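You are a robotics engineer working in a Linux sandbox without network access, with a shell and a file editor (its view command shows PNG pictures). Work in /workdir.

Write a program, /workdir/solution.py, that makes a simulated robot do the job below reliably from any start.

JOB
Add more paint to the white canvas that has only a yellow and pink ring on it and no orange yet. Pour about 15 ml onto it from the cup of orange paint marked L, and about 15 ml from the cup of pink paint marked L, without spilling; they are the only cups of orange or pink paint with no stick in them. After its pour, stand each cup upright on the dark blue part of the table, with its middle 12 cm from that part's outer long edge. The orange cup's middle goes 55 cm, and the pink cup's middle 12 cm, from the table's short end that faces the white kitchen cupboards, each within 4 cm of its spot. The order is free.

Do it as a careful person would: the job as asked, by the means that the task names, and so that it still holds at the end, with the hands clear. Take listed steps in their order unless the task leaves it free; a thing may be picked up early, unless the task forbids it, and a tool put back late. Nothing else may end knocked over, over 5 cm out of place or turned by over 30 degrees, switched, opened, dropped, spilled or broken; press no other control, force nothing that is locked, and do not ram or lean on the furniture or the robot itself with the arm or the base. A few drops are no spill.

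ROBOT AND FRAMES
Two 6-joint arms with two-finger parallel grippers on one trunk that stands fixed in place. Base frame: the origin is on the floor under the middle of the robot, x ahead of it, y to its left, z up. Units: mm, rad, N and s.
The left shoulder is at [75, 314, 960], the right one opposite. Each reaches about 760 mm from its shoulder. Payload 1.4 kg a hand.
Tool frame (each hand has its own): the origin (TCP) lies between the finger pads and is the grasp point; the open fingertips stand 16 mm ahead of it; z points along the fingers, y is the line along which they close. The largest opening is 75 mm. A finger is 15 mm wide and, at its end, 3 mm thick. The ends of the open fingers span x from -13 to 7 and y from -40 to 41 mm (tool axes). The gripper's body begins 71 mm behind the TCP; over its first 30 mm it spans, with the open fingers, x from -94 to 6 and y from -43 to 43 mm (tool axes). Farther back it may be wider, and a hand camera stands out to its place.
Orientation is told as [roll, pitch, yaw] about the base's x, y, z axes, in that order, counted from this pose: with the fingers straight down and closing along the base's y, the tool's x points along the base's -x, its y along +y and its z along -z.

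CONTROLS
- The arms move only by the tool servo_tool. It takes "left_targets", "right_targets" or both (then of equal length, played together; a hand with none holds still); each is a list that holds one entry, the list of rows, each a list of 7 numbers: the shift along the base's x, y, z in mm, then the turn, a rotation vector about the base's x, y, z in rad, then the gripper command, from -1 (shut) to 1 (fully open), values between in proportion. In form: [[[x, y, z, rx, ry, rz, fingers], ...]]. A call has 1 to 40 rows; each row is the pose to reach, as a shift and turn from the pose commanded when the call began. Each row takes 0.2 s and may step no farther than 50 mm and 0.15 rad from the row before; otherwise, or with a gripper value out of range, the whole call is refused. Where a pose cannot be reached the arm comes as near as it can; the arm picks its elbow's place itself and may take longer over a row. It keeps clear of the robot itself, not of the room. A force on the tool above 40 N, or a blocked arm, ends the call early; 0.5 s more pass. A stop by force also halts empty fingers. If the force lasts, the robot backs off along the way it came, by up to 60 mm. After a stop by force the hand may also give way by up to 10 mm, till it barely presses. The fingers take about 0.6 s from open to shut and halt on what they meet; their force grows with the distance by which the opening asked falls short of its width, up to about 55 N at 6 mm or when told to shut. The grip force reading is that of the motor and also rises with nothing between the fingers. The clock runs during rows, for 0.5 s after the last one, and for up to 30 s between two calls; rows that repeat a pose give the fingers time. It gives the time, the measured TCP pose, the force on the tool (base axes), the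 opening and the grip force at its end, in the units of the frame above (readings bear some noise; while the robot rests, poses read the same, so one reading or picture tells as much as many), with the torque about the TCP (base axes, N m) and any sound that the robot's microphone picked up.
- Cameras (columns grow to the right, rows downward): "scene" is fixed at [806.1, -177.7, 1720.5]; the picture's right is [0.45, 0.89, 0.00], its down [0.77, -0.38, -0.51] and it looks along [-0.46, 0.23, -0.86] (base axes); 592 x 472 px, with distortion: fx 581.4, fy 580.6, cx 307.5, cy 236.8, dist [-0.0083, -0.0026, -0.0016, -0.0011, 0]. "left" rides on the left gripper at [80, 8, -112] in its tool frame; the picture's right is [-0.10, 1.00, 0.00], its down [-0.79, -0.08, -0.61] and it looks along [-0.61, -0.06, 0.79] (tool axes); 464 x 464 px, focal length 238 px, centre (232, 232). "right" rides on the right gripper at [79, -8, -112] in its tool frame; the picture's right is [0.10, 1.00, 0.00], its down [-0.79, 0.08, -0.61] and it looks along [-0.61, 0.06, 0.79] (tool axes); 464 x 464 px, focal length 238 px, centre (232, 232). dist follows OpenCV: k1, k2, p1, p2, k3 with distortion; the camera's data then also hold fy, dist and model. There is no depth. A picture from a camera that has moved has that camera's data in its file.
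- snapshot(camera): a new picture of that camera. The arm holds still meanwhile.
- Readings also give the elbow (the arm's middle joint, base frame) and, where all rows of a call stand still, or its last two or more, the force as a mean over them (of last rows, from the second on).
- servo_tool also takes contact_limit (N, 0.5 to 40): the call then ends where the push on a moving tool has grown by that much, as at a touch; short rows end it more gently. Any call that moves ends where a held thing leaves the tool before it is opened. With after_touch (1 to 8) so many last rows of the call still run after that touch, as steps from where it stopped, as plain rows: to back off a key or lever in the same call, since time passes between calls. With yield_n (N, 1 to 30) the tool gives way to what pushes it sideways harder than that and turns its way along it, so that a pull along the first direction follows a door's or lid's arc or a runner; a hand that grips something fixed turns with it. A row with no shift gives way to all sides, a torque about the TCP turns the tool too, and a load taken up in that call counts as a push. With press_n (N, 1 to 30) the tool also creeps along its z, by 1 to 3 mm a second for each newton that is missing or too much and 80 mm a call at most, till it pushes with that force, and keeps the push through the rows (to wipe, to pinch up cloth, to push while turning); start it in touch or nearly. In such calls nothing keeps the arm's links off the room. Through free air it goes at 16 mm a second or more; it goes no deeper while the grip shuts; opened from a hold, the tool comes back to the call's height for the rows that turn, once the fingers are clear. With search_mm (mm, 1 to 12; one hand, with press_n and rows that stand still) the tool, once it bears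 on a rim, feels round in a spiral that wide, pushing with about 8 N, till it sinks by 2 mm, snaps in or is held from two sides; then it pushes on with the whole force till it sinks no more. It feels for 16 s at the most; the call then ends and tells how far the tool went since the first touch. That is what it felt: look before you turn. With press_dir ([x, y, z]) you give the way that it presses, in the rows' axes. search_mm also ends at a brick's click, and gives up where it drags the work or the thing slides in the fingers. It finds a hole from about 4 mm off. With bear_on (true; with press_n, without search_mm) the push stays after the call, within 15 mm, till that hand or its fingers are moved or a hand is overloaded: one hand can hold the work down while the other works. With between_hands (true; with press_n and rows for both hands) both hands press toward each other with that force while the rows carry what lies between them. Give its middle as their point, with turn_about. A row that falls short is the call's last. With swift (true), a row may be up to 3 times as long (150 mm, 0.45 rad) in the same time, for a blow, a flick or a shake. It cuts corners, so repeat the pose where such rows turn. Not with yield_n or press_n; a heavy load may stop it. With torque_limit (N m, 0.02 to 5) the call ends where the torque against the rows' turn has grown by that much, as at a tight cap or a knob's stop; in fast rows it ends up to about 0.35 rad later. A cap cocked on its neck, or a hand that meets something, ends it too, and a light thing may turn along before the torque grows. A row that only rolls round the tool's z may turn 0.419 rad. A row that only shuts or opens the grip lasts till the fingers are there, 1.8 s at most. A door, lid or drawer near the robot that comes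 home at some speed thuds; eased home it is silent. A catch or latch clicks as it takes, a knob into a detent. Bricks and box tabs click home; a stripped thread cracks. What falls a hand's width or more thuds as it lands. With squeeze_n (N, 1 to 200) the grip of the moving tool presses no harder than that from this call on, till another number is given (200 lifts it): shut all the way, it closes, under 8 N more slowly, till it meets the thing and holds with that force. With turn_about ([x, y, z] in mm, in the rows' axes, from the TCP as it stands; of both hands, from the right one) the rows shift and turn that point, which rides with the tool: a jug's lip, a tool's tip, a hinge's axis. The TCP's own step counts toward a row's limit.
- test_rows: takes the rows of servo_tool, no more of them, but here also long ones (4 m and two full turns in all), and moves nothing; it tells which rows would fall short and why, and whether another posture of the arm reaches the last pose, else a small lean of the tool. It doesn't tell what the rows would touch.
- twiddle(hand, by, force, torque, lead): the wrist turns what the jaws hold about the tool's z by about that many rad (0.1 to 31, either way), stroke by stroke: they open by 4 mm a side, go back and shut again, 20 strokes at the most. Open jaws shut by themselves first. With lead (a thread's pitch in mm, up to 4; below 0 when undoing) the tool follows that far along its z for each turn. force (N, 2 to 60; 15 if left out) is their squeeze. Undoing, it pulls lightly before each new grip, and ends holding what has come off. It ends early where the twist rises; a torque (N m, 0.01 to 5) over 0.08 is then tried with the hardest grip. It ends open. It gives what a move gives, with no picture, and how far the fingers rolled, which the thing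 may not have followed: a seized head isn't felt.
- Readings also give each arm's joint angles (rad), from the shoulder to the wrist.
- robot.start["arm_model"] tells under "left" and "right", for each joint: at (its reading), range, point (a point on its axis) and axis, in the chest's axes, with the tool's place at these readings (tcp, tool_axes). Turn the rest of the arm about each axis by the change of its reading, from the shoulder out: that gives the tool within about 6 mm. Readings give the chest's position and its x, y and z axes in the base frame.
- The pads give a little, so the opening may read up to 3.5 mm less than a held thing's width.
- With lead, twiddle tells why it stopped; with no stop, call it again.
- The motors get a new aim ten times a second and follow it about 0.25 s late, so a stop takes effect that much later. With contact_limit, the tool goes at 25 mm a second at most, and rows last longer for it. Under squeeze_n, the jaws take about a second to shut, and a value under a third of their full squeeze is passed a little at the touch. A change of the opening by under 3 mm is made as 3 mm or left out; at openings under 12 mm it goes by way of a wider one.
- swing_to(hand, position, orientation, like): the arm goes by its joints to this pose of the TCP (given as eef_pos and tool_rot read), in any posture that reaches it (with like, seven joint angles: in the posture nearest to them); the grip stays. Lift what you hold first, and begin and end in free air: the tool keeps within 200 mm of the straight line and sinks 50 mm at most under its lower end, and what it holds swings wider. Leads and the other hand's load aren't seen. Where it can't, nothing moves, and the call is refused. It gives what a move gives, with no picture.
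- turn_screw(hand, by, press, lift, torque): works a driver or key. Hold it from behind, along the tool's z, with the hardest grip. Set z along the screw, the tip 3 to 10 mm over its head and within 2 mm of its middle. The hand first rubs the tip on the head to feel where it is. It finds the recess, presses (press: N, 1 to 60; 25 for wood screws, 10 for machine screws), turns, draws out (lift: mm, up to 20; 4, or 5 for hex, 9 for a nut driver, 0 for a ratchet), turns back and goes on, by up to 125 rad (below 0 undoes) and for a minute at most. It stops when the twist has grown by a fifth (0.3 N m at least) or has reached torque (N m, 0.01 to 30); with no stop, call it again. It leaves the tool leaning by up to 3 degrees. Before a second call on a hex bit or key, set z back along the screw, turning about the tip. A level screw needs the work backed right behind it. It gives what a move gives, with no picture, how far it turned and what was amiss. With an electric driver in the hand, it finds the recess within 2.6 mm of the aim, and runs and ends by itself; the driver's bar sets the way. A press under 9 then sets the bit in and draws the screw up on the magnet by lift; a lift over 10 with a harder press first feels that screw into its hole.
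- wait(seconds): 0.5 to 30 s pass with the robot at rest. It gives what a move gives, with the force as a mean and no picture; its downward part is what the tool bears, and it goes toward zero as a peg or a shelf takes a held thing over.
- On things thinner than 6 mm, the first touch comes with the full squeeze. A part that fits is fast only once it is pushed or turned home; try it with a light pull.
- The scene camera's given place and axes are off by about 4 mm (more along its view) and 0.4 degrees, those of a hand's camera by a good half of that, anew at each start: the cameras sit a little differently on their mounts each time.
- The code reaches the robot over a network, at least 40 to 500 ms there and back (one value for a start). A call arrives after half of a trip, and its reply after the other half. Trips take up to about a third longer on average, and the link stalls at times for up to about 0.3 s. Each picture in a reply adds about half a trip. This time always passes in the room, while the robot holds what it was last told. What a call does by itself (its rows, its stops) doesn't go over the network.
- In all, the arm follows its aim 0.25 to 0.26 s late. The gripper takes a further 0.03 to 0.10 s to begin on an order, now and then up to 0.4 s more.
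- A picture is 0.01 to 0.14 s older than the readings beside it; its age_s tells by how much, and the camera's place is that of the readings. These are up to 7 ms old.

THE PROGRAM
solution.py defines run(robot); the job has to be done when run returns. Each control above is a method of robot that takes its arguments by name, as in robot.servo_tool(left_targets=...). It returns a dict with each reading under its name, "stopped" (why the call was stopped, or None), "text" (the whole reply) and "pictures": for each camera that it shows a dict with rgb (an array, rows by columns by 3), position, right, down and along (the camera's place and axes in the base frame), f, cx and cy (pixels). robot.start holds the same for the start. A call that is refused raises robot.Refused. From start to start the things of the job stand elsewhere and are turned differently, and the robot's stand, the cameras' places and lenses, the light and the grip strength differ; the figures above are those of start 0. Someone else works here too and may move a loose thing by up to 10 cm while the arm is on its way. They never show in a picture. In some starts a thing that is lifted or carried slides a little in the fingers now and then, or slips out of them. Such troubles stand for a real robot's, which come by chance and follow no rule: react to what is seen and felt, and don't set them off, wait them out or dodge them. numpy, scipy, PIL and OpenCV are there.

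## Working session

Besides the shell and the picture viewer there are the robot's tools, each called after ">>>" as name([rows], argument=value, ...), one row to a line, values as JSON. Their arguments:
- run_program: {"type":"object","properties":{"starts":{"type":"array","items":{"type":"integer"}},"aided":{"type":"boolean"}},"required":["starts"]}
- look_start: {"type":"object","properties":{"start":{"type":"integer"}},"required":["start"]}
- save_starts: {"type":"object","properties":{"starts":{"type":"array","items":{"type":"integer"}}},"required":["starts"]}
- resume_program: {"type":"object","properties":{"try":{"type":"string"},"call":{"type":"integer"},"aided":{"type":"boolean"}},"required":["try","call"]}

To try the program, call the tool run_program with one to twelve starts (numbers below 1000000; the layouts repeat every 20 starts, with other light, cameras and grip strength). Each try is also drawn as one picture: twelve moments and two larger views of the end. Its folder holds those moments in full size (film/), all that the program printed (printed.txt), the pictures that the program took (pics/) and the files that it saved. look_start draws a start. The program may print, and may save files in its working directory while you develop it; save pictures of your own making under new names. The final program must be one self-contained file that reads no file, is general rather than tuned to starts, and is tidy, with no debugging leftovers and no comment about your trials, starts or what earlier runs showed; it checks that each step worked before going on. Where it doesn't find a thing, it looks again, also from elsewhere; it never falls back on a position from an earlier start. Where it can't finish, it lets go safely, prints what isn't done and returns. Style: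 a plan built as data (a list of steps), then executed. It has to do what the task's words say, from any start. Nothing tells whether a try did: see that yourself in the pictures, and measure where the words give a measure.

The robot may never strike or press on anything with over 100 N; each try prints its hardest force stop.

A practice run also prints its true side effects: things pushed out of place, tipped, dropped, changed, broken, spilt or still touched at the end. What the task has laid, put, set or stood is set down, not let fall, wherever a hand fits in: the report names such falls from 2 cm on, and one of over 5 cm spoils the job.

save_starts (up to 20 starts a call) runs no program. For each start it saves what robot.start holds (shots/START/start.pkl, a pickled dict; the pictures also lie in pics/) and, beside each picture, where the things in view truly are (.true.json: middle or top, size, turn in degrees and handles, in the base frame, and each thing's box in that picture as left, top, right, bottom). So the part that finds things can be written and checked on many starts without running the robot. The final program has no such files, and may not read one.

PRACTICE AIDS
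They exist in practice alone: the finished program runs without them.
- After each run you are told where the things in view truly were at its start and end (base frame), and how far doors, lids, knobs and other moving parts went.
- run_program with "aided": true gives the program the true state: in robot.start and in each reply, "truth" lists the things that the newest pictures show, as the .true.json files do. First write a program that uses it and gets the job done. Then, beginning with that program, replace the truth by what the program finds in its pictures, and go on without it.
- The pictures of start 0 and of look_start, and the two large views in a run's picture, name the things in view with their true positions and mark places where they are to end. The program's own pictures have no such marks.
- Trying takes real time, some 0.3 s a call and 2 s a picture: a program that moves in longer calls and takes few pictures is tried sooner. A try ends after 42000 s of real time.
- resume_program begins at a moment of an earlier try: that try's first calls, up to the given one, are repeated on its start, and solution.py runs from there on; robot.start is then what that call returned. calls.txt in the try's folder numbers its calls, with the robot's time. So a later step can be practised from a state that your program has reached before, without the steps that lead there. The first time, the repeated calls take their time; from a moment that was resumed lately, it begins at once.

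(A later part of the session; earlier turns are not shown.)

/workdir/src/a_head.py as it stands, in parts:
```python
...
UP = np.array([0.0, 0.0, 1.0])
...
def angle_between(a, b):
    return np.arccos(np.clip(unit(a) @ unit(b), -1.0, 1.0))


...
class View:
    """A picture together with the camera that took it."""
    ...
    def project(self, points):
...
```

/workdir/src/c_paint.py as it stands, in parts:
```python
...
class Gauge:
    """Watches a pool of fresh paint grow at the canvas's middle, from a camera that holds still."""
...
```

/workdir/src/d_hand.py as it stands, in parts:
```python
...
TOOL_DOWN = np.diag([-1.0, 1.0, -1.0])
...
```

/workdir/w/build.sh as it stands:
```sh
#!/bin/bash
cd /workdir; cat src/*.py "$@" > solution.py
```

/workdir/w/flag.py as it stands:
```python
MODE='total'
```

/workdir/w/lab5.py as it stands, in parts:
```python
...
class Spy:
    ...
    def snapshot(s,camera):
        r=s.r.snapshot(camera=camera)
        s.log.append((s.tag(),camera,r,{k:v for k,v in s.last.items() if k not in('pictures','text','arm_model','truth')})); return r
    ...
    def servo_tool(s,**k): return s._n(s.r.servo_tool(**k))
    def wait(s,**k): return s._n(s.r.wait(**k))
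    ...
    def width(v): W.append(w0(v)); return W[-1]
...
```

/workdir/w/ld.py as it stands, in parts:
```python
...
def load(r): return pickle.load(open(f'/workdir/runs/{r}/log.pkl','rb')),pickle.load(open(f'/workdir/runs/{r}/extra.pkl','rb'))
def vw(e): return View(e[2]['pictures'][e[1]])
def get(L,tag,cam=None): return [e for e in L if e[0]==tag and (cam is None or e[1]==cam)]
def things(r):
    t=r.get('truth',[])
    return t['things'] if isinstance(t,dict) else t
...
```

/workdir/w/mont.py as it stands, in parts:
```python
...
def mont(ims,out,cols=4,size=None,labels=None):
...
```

```bash
cd /workdir/w; cat > t46.py <<'E'
from ds import *
def series(r,col):
    L,(X,M)=load(r)
    if col+' gauge' not in X: return None
    g=X[col+' gauge']; es=[e for e in L if e[0].startswith(col) and e[0].endswith('meter')]; side='left' if es[0][1]=='right' else 'right'
    out=[]
    for e,w in zip(es,g[3]):
        R=Rotation.from_euler('xyz',e[3][side+'_tool_rot']).as_matrix()@TOOL_DOWN
        t=[x['tilt'] for x in things(e[2]) if x['name']=='paint cup' and x['tilt']>30]
        out.append((np.degrees(angle_between(R@g[6],UP)),t[0] if t else np.nan,w))
    return np.array(out)
if __name__=='__main__':
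  P={(8,'pink'):13.4,(9,'orange'):12.8,(9,'pink'):12.8,(10,'orange'):15.6,(11,'pink'):9.3,(12,'orange'):14.1,(12,'pink'):11.3,(13,'pink'):10.7,(14,'pink'):12.4,(15,'orange'):14.5,(16,'orange'):13.1,(16,'pink'):10.2,(17,'orange'):12,(17,'pink'):7.9,(18,'orange'):12.4,(18,'pink'):11.9,(19,'orange'):11,(19,'pink'):10.5}
  REST={(8,'pink'):17,(9,'orange'):13.6,(9,'pink'):16.5,(10,'orange'):13,(11,'pink'):16,(12,'orange'):14.4,(12,'pink'):14.7,(13,'pink'):19,(14,'pink'):14.4,(15,'orange'):13,(16,'orange'):14.6,(16,'pink'):15.4,(17,'orange'):15.3,(17,'pink'):18.7,(18,'orange'):13.7,(18,'pink'):14.3,(19,'orange'):16,(19,'pink'):20}
  for (s,col),v in P.items():
    S=series(('012' if s in(8,12) else '013')+f'_start{s}',col); k=np.argmax(S[:,2]>14)
    print(s,col,'poured',v,'rest',REST[s,col],'read %.1f-%.1f'%(S[k,0],S[-1,0]),' '.join('%.0f:%.0f'%(t,w) for _,t,w in S[k:]))
E
python t46.py
```

```text
8 pink poured 13.4 rest 17 read 68.9-76.3 68:23 68:30 68:31 69:36 70:40 71:48 72:52 73:55 74:57 75:59
9 orange poured 12.8 rest 13.6 read 70.3-77.4 71:29 71:43 71:49 71:52 72:54 73:56 74:62 75:66 76:68 77:70 78:72
9 pink poured 12.8 rest 16.5 read 67.0-74.5 68:26 68:31 68:32 69:37 70:42 71:47 72:51 74:55 75:60 76:64
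10 orange poured 15.6 rest 13 read 79.2-80.3 77:63 77:70 77:72 78:74
11 pink poured 9.3 rest 16 read 71.1-77.3 70:27 70:35 70:40 70:42 72:47 73:50 74:53 75:56 76:60
12 orange poured 14.1 rest 14.4 read 70.1-82.1 68:23 68:29 69:35 70:42 69:47 69:49 70:50 71:51 72:56 73:60 73:64 75:67 76:71 77:74
12 pink poured 11.3 rest 14.7 read 72.5-82.4 71:22 71:26 71:27 72:32 73:37 74:41 75:45 76:48 77:50 78:51 79:51 80:51
13 pink poured 10.7 rest 19 read 69.3-75.7 68:23 68:30 68:36 68:43 70:46 70:51 72:55 72:55 73:55 74:55
14 pink poured 12.4 rest 14.4 read 71.9-79.3 70:23 71:28 71:30 71:35 72:42 73:47 74:52 75:56 77:58 78:62
15 orange poured 14.5 rest 13 read 75.1-84.0 69:22 69:34 69:40 70:41 71:44 72:50 73:56 74:61 75:64 76:68 77:72 78:76
16 orange poured 13.1 rest 14.6 read 72.0-78.1 71:26 71:44 71:51 71:54 73:58 74:64 75:68 76:71 77:73
16 pink poured 10.2 rest 15.4 read 78.2-78.7 76:48 76:57 76:60 77:60
17 orange poured 12 rest 15.3 read 67.9-74.8 69:22 70:34 69:36 70:41 71:50 72:60 73:64 74:68 75:70 76:72
17 pink poured 7.9 rest 18.7 read 69.2-76.4 71:27 71:34 71:38 71:39 73:42 73:46 74:50 76:52 76:52 77:52 78:52
18 orange poured 12.4 rest 13.7 read 73.0-80.0 71:29 71:42 71:49 71:54 73:57 73:60 74:63 76:68 76:70 77:73
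18 pink poured 11.9 rest 14.3 read 79.3-79.0 78:56 78:66 77:68
19 orange poured 11 rest 16 read 72.9-81.9 68:18 68:28 69:36 69:41 70:44 71:50 72:55 73:61 74:64 75:67 76:68 77:69
19 pink poured 10.5 rest 20 read 69.9-76.3 68:23 68:30 69:38 70:46 71:51 72:55 74:59 74:64
```

```bash
cd /workdir/w; cat > t47.py <<'E'
from ds import *
def crops(r,col,n=10,half=62):
    L,(X,M)=load(r); g=X[col+' gauge']; es=[e for e in L if e[0].startswith(col) and e[0].endswith('meter')]
    u=g[0][100,120].astype(int); out=[];lab=[]
    for e,w in list(zip(es,g[3]))[-n:]:
        im=cv2.copyMakeBorder(img(e),100,100,100,100,0); out.append(im[100+u[1]-half+22:100+u[1]+half+22,100+u[0]-half:100+u[0]+half][::-1,::-1].copy()); lab.append('%s %.0f'%(r[9:],w))
    return out,lab
if __name__=='__main__':
    I=[];Lb=[]
    for r,c in (('013_start17','pink'),('012_start12','pink'),('013_start19','orange'),('012_start8','pink')):
        a,b=crops(r,c,8); I+=a;Lb+=b
    mont(I,'o.png',8,(248,248),Lb)
E
python t47.py
```

```text
(no output)
```

View /workdir/w/o.png

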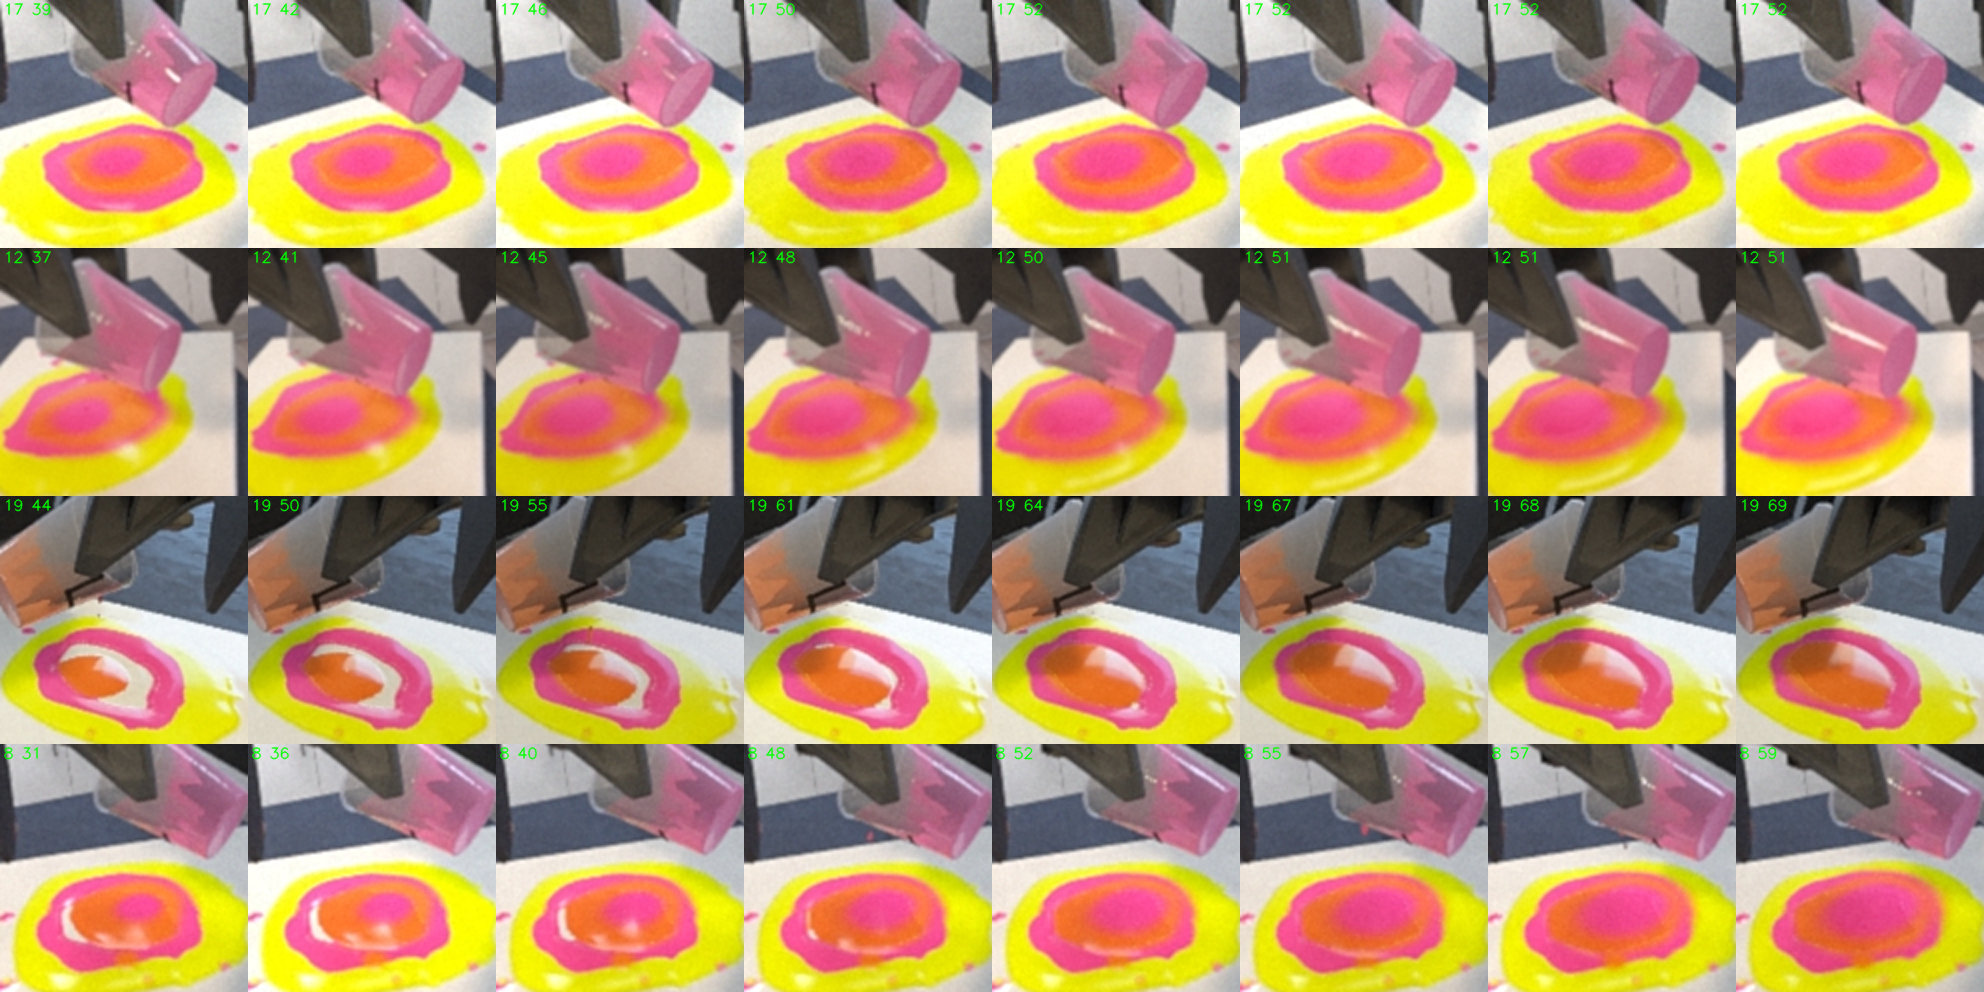

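```bash
cd /workdir/w; cat > t48.py <<'E'
from ds import *
from t46 import series
def crops(r,col,ks,half=42):
    L,(X,M)=load(r); g=X[col+' gauge']; es=[e for e in L if e[0].startswith(col) and e[0].endswith('meter')]; S=series(r,col)
    out=[];lab=[]
    for k in ks:
        e=es[k]; side='left' if e[1]=='right' else 'right'; R=Rotation.from_euler('xyz',e[3][side+'_tool_rot']).as_matrix()@TOOL_DOWN
        c=np.array(e[3][side+'_eef_pos'])+R@(g[5]-20*g[6]); u=vw(e).project(c-10*UP).astype(int)
        im=cv2.copyMakeBorder(img(e),100,100,100,100,0); out.append(im[100+u[1]-half:100+u[1]+half,100+u[0]-half:100+u[0]+half][::-1,::-1].copy()); lab.append('%s t%.0f w%.0f'%(r[9:],S[k,1],S[k,2]))
    return out,lab
I=[];Lb=[]
for r,c,ks in (('013_start10','orange',(-14,-10,-7,-5,-4,-1)),('013_start18','pink',(-13,-9,-6,-4,-3,-1)),('013_start17','pink',(-12,-10,-7,-5,-3,-1))):
    a,b=crops(r,c,ks); I+=a;Lb+=b
mont(I,'o.png',6,(330,330),Lb)
for r,c in (('013_start10','orange'),('013_start18','pink'),('013_start16','pink'),('013_start17','pink'),('012_start12','pink'),('013_start19','orange'),('012_start8','pink'),('013_start9','pink'),('013_start14','pink'),('013_start9','orange'),('013_start15','orange'),('013_start17','orange')):
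    L,(X,M)=load(r); es=[e for e in L if e[0].startswith(c) and e[0].endswith('meter')]; e=es[-1]; side='left' if e[1]=='right' else 'right'
    print(r,c,[ (x['centre'],x['yaw'],x['tilt'],x['size'],x.get('foot_top_z')) for x in things(e[2]) if x['name']=='paint cup' and x['tilt']>30],e[3][side+'_width'],X[c+' gauge'][5],X[c+' gauge'][6]*100)
E
python t48.py
```

```text
013_start10 orange [([399.0, -10.0, 892.0], 141.0, 78, [62.0, 61.0, 70.0], [843.0, 941.0])] 52.7 [-23.9  -1.7  -5.1] [-76.6   0.3 -64.3]
013_start18 pink [([467.0, 35.0, 900.0], 31.0, 77, [62.0, 61.0, 70.0], [854.0, 947.0])] 52.3 [-24.7  -4.2  -3.5] [-76.7  -4.2 -64. ]
013_start16 pink [([436.0, 28.0, 887.0], -148.0, 77, [62.0, 61.0, 70.0], [846.0, 928.0])] 52.8 [-20.7  -0.4  -3.3] [-76.6  -2.  -64.2]
013_start17 pink [([438.0, -51.0, 903.0], -167.0, 78, [62.0, 61.0, 70.0], [854.0, 952.0])] 50.6 [-22.3  -0.3 -10. ] [-76.1  -0.1 -64.9]
012_start12 pink [([342.0, 83.0, 885.0], -170.0, 80, [62.0, 61.0, 70.0], [841.0, 928.0])] 50.9 [-17.2   0.3  -9.9] [-76.8  -2.4 -64. ]
013_start19 orange [([394.0, 15.0, 896.0], 2.0, 77, [62.0, 61.0, 70.0], [849.0, 943.0])] 52.5 [-19.5  -2.1  -9.8] [-76.2   0.5 -64.8]
012_start8 pink [([365.0, 35.0, 905.0], -173.0, 75, [62.0, 61.0, 70.0], [856.0, 954.0])] 51.9 [-20.3   0.7  -8.9] [-76.4   0.2 -64.5]
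013_start9 pink [([414.0, 52.0, 905.0], -160.0, 76, [62.0, 61.0, 70.0], [854.0, 956.0])] 50.4 [-20.8   0.1 -10.6] [-76.5  -0.4 -64.4]
013_start14 pink [([350.0, 45.0, 901.0], 37.0, 78, [62.0, 61.0, 70.0], [863.0, 938.0])] 50.7 [-20.7  -0.5  -8.8] [-76.5   0.1 -64.5]
013_start9 orange [([413.0, -9.0, 906.0], 138.0, 78, [62.0, 61.0, 70.0], [856.0, 956.0])] 50.2 [-22.6   0.7  -8.4] [-76.7   0.1 -64.1]
013_start15 orange [([333.0, 17.0, 905.0], 161.0, 78, [62.0, 61.0, 70.0], [856.0, 955.0])] 49.5 [-23.5   1.4  -6. ] [-77.1   3.7 -63.5]
013_start17 orange [([422.0, -107.0, 911.0], -13.0, 76, [62.0, 61.0, 70.0], [861.0, 961.0])] 50.6 [-25.9   0.5  -6.5] [-76.7  -2.1 -64.2]
```

View /workdir/w/o.png

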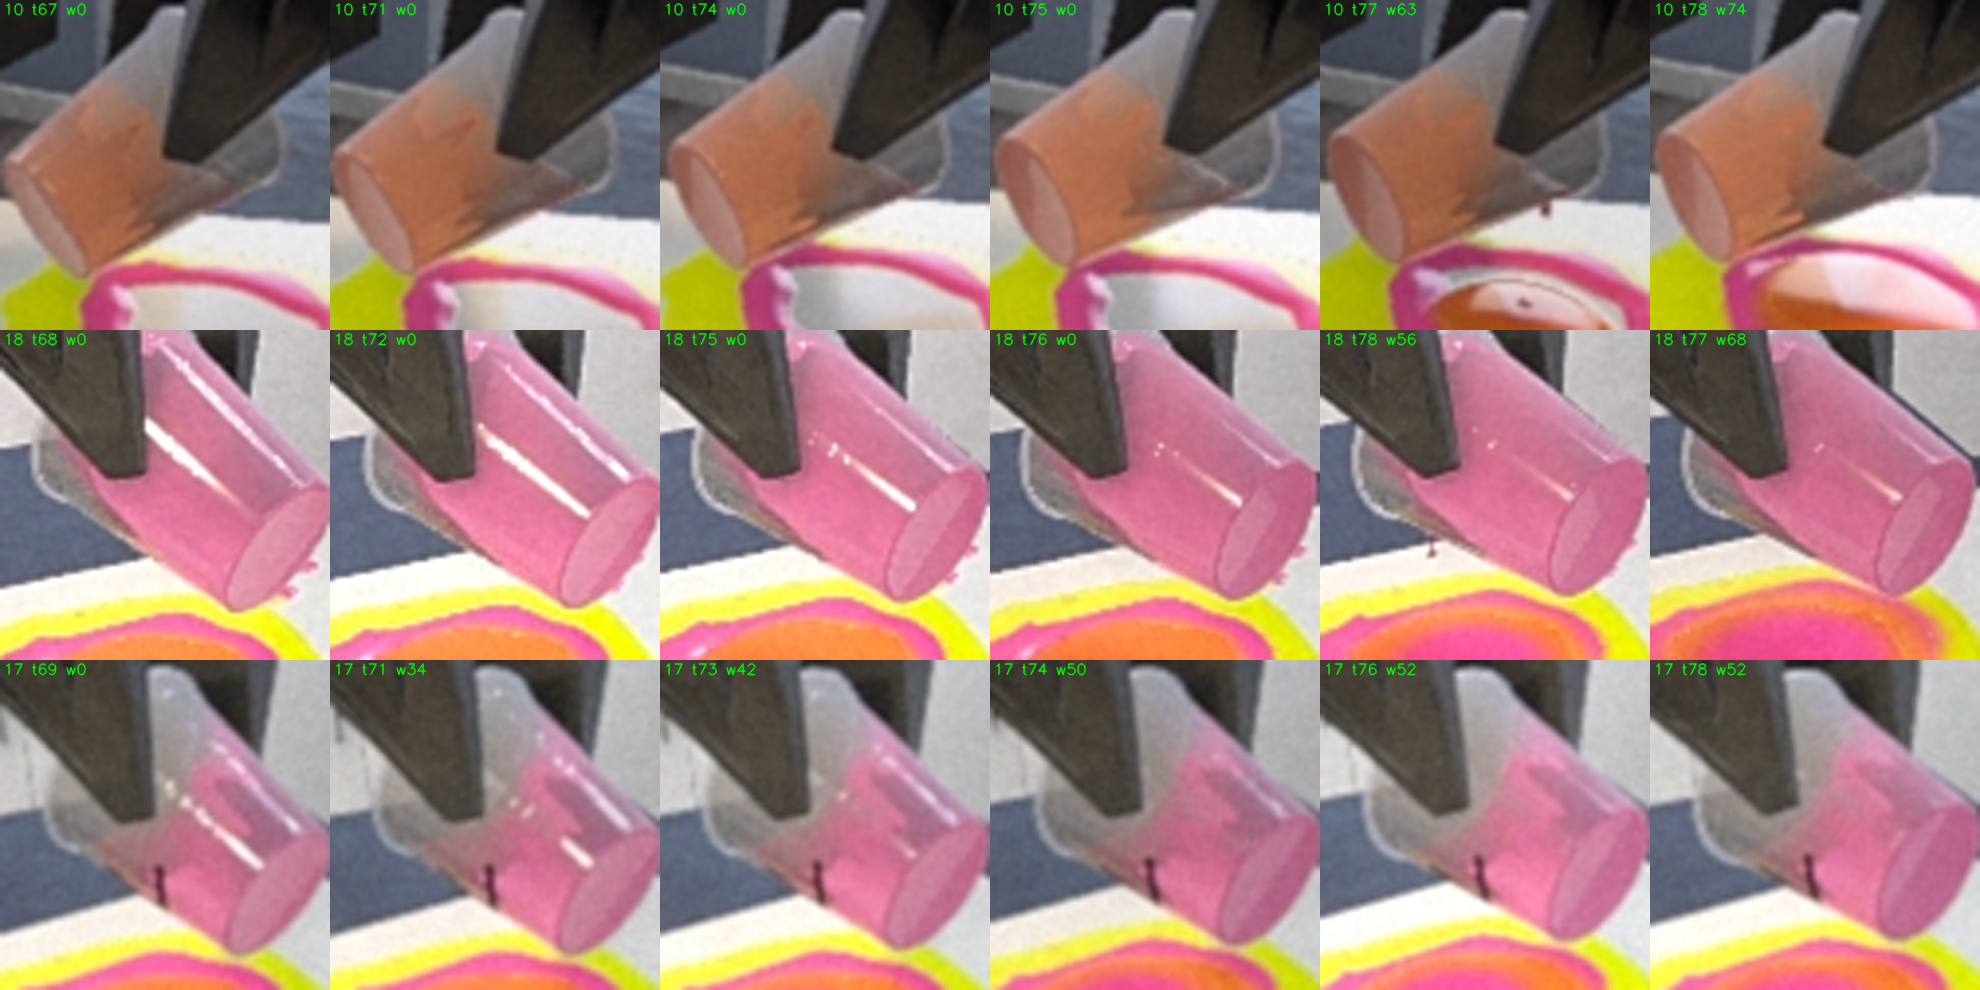

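```bash
cd /workdir; sed -n 25,80p runs/013_start10/calls.txt | awk '{printf "%s %s %s; ",$1,$2,$4}'; cd w; python - <<'E'
from ds import *
from t46 import series
L,(X,M)=load('013_start10'); es=[e for e in L if e[0].startswith('orange') and e[0].endswith('meter')]
S=series('013_start10','orange')
print([(e[3]['time'],s[1]) for e,s in zip(es,S)][-8:])
E
```

```text
25 45.8 snapshot; 26 47.4 servo_tool; 27 49.6 servo_tool; 28 49.9 snapshot; 29 53.3 servo_tool; 30 53.6 snapshot; 31 57.0 servo_tool; 32 57.3 snapshot; 33 60.7 servo_tool; 34 61.0 snapshot; 35 64.4 servo_tool; 36 64.7 snapshot; 37 68.0 servo_tool; 38 68.3 snapshot; 39 71.8 servo_tool; 40 72.0 snapshot; 41 75.4 servo_tool; 42 75.7 snapshot; 43 79.1 servo_tool; 44 79.4 snapshot; 45 82.8 servo_tool; 46 83.1 snapshot; 47 86.5 servo_tool; 48 86.8 snapshot; 49 90.2 servo_tool; 50 90.5 snapshot; 51 93.9 servo_tool; 52 94.2 snapshot; 53 97.5 servo_tool; 54 97.8 snapshot; 55 101.2 servo_tool; 56 101.6 snapshot; 57 104.9 servo_tool; 58 105.2 snapshot; 59 108.6 servo_tool; 60 108.9 snapshot; 61 112.3 servo_tool; 62 112.6 snapshot; 63 116.0 servo_tool; 64 116.3 snapshot; 65 119.7 servo_tool; 66 120.0 snapshot; 67 123.4 servo_tool; 68 123.7 snapshot; 69 127.0 servo_tool; 70 127.3 snapshot; 71 130.7 servo_tool; 72 131.1 snapshot; 73 133.8 servo_tool; 74 137.6 wait; 75 141.4 servo_tool; 76 146.8 servo_tool; 77 155.7 servo_tool; 78 157.9 servo_tool; 79 160.9 servo_tool; 80 169.7 servo_tool; [(104.9, np.float64(72.0)), (108.6, np.float64(74.0)), (112.3, np.float64(74.0)), (116.0, np.float64(75.0)), (119.7, np.float64(77.0)), (123.4, np.float64(77.0)), (127.0, np.float64(77.0)), (130.7, np.float64(78.0))]
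```

```bash
cd /workdir; cat > w/lab7.py <<'E'
def run(robot):
    X,M=pickle.load(open('/workdir/runs/013_start10/extra.pkl','rb')); g=X['orange gauge']
    G=Gauge.__new__(Gauge); G.pixels,G.cast,G.old=g[:3]; G.colour='orange'
    last=robot.start
    def w(tag):
        r=robot.snapshot(camera='right'); t=[(x['tilt'],x['centre']) for x in r['truth'] if x['name']=='paint cup' and x['tilt']>30]
        print(tag,round(G.width(View(r['pictures']['right']))),t)
    last=robot.wait(seconds=15); w('wait')
    def step(roll=0,shift=(0,0,0)):
        nonlocal last
        R=Rotation.from_euler('xyz',last['left_tool_rot']).as_matrix()@TOOL_DOWN
        last=robot.servo_tool(left_targets=[[[*map(float,shift),*(R@g[6]*np.radians(roll)).tolist(),-1]]*12],turn_about=(R@g[5]).tolist())
    for k in range(2): step(shift=(0,0,8)); w('up')
    for k in range(5): step(roll=SIGN*4); w('roll')
SIGN=1
E
w/build.sh w/lab5.py w/flag.py w/lab7.py; python -c "import solution"
```

```text
(no output)
```

>>> resume_program(try="013_start10", call=61, aided=true)

```text
start 10: the program ran to its end; ended at 155 s after 16 calls; force stops 0; side effects: cup L orange tipped; cup L orange is still touched; picture: runs/019_start10/film.png
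truly, at the start (base frame, mm): paint cup middle [506.0, 348.0, 835.0], turned 92.0 degrees; ring patterned canvas middle [414.0, 27.0, 808.0], turned -73.0 degrees; paint cup middle [639.0, -110.0, 837.0], turned 168.0 degrees; paint cup middle [722.0, -228.0, 837.0], turned -90.0 degrees; pink-tipped cup-a stirring stick middle [736.0, -225.0, 854.0], turned -168.0 degrees; paint cup middle [728.0, -163.0, 837.0], turned -90.0 degrees; yellow-tipped cup-a stirring stick middle [735.0, -148.0, 856.0], turned -114.0 degrees; paint cup middle [720.0, -77.0, 837.0], turned -90.0 degrees; orange-tipped cup-a stirring stick middle [725.0, -61.0, 856.0], turned -108.0 degrees
truly, at the end (base frame, mm): paint cup middle [402.0, -8.0, 919.0], turned 145.0 degrees; ring patterned canvas middle [414.0, 27.0, 808.0], turned -73.0 degrees; paint cup middle [639.0, -110.0, 837.0], turned 168.0 degrees; paint cup middle [720.0, -77.0, 837.0], turned -90.0 degrees; yellow-tipped cup-a stirring stick middle [735.0, -148.0, 856.0], turned -114.0 degrees; orange-tipped cup-a stirring stick middle [725.0, -61.0, 856.0], turned -108.0 degrees; paint cup middle [728.0, -163.0, 837.0], turned -90.0 degrees; paint cup middle [722.0, -228.0, 837.0], turned -90.0 degrees; pink-tipped cup-a stirring stick middle [736.0, -225.0, 854.0], turned -168.0 degrees; paint cup middle [732.0, 100.0, 837.0], turned -90.0 degrees; yellow-tipped cup-l stirring stick middle [744.0, 108.0, 854.0], turned -147.0 degrees; pink-tipped cup-g stirring stick middle [708.0, 239.0, 854.0], turned -12.0 degrees; paint cup middle [723.0, 236.0, 837.0], turned -90.0 degrees; paper cup middle [832.0, -78.0, 831.0], turned -80.0 degrees; paper cup middle [825.0, -13.0, 831.0], turned -90.0 degrees; paper cup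 middle [844.0, -251.0, 831.0], turned -90.0 degrees
wait 0 [(74, [400.0, -10.0, 895.0])]
up 0 [(74, [398.0, -10.0, 897.0])]
up 0 [(74, [398.0, -10.0, 901.0])]
roll 0 [(74, [400.0, -11.0, 916.0])]
roll 54 [(74, [400.0, -9.0, 915.0])]
roll 66 [(74, [401.0, -9.0, 917.0])]
roll 69 [(74, [401.0, -9.0, 918.0])]
roll 70 [(74, [402.0, -8.0, 919.0])]
```

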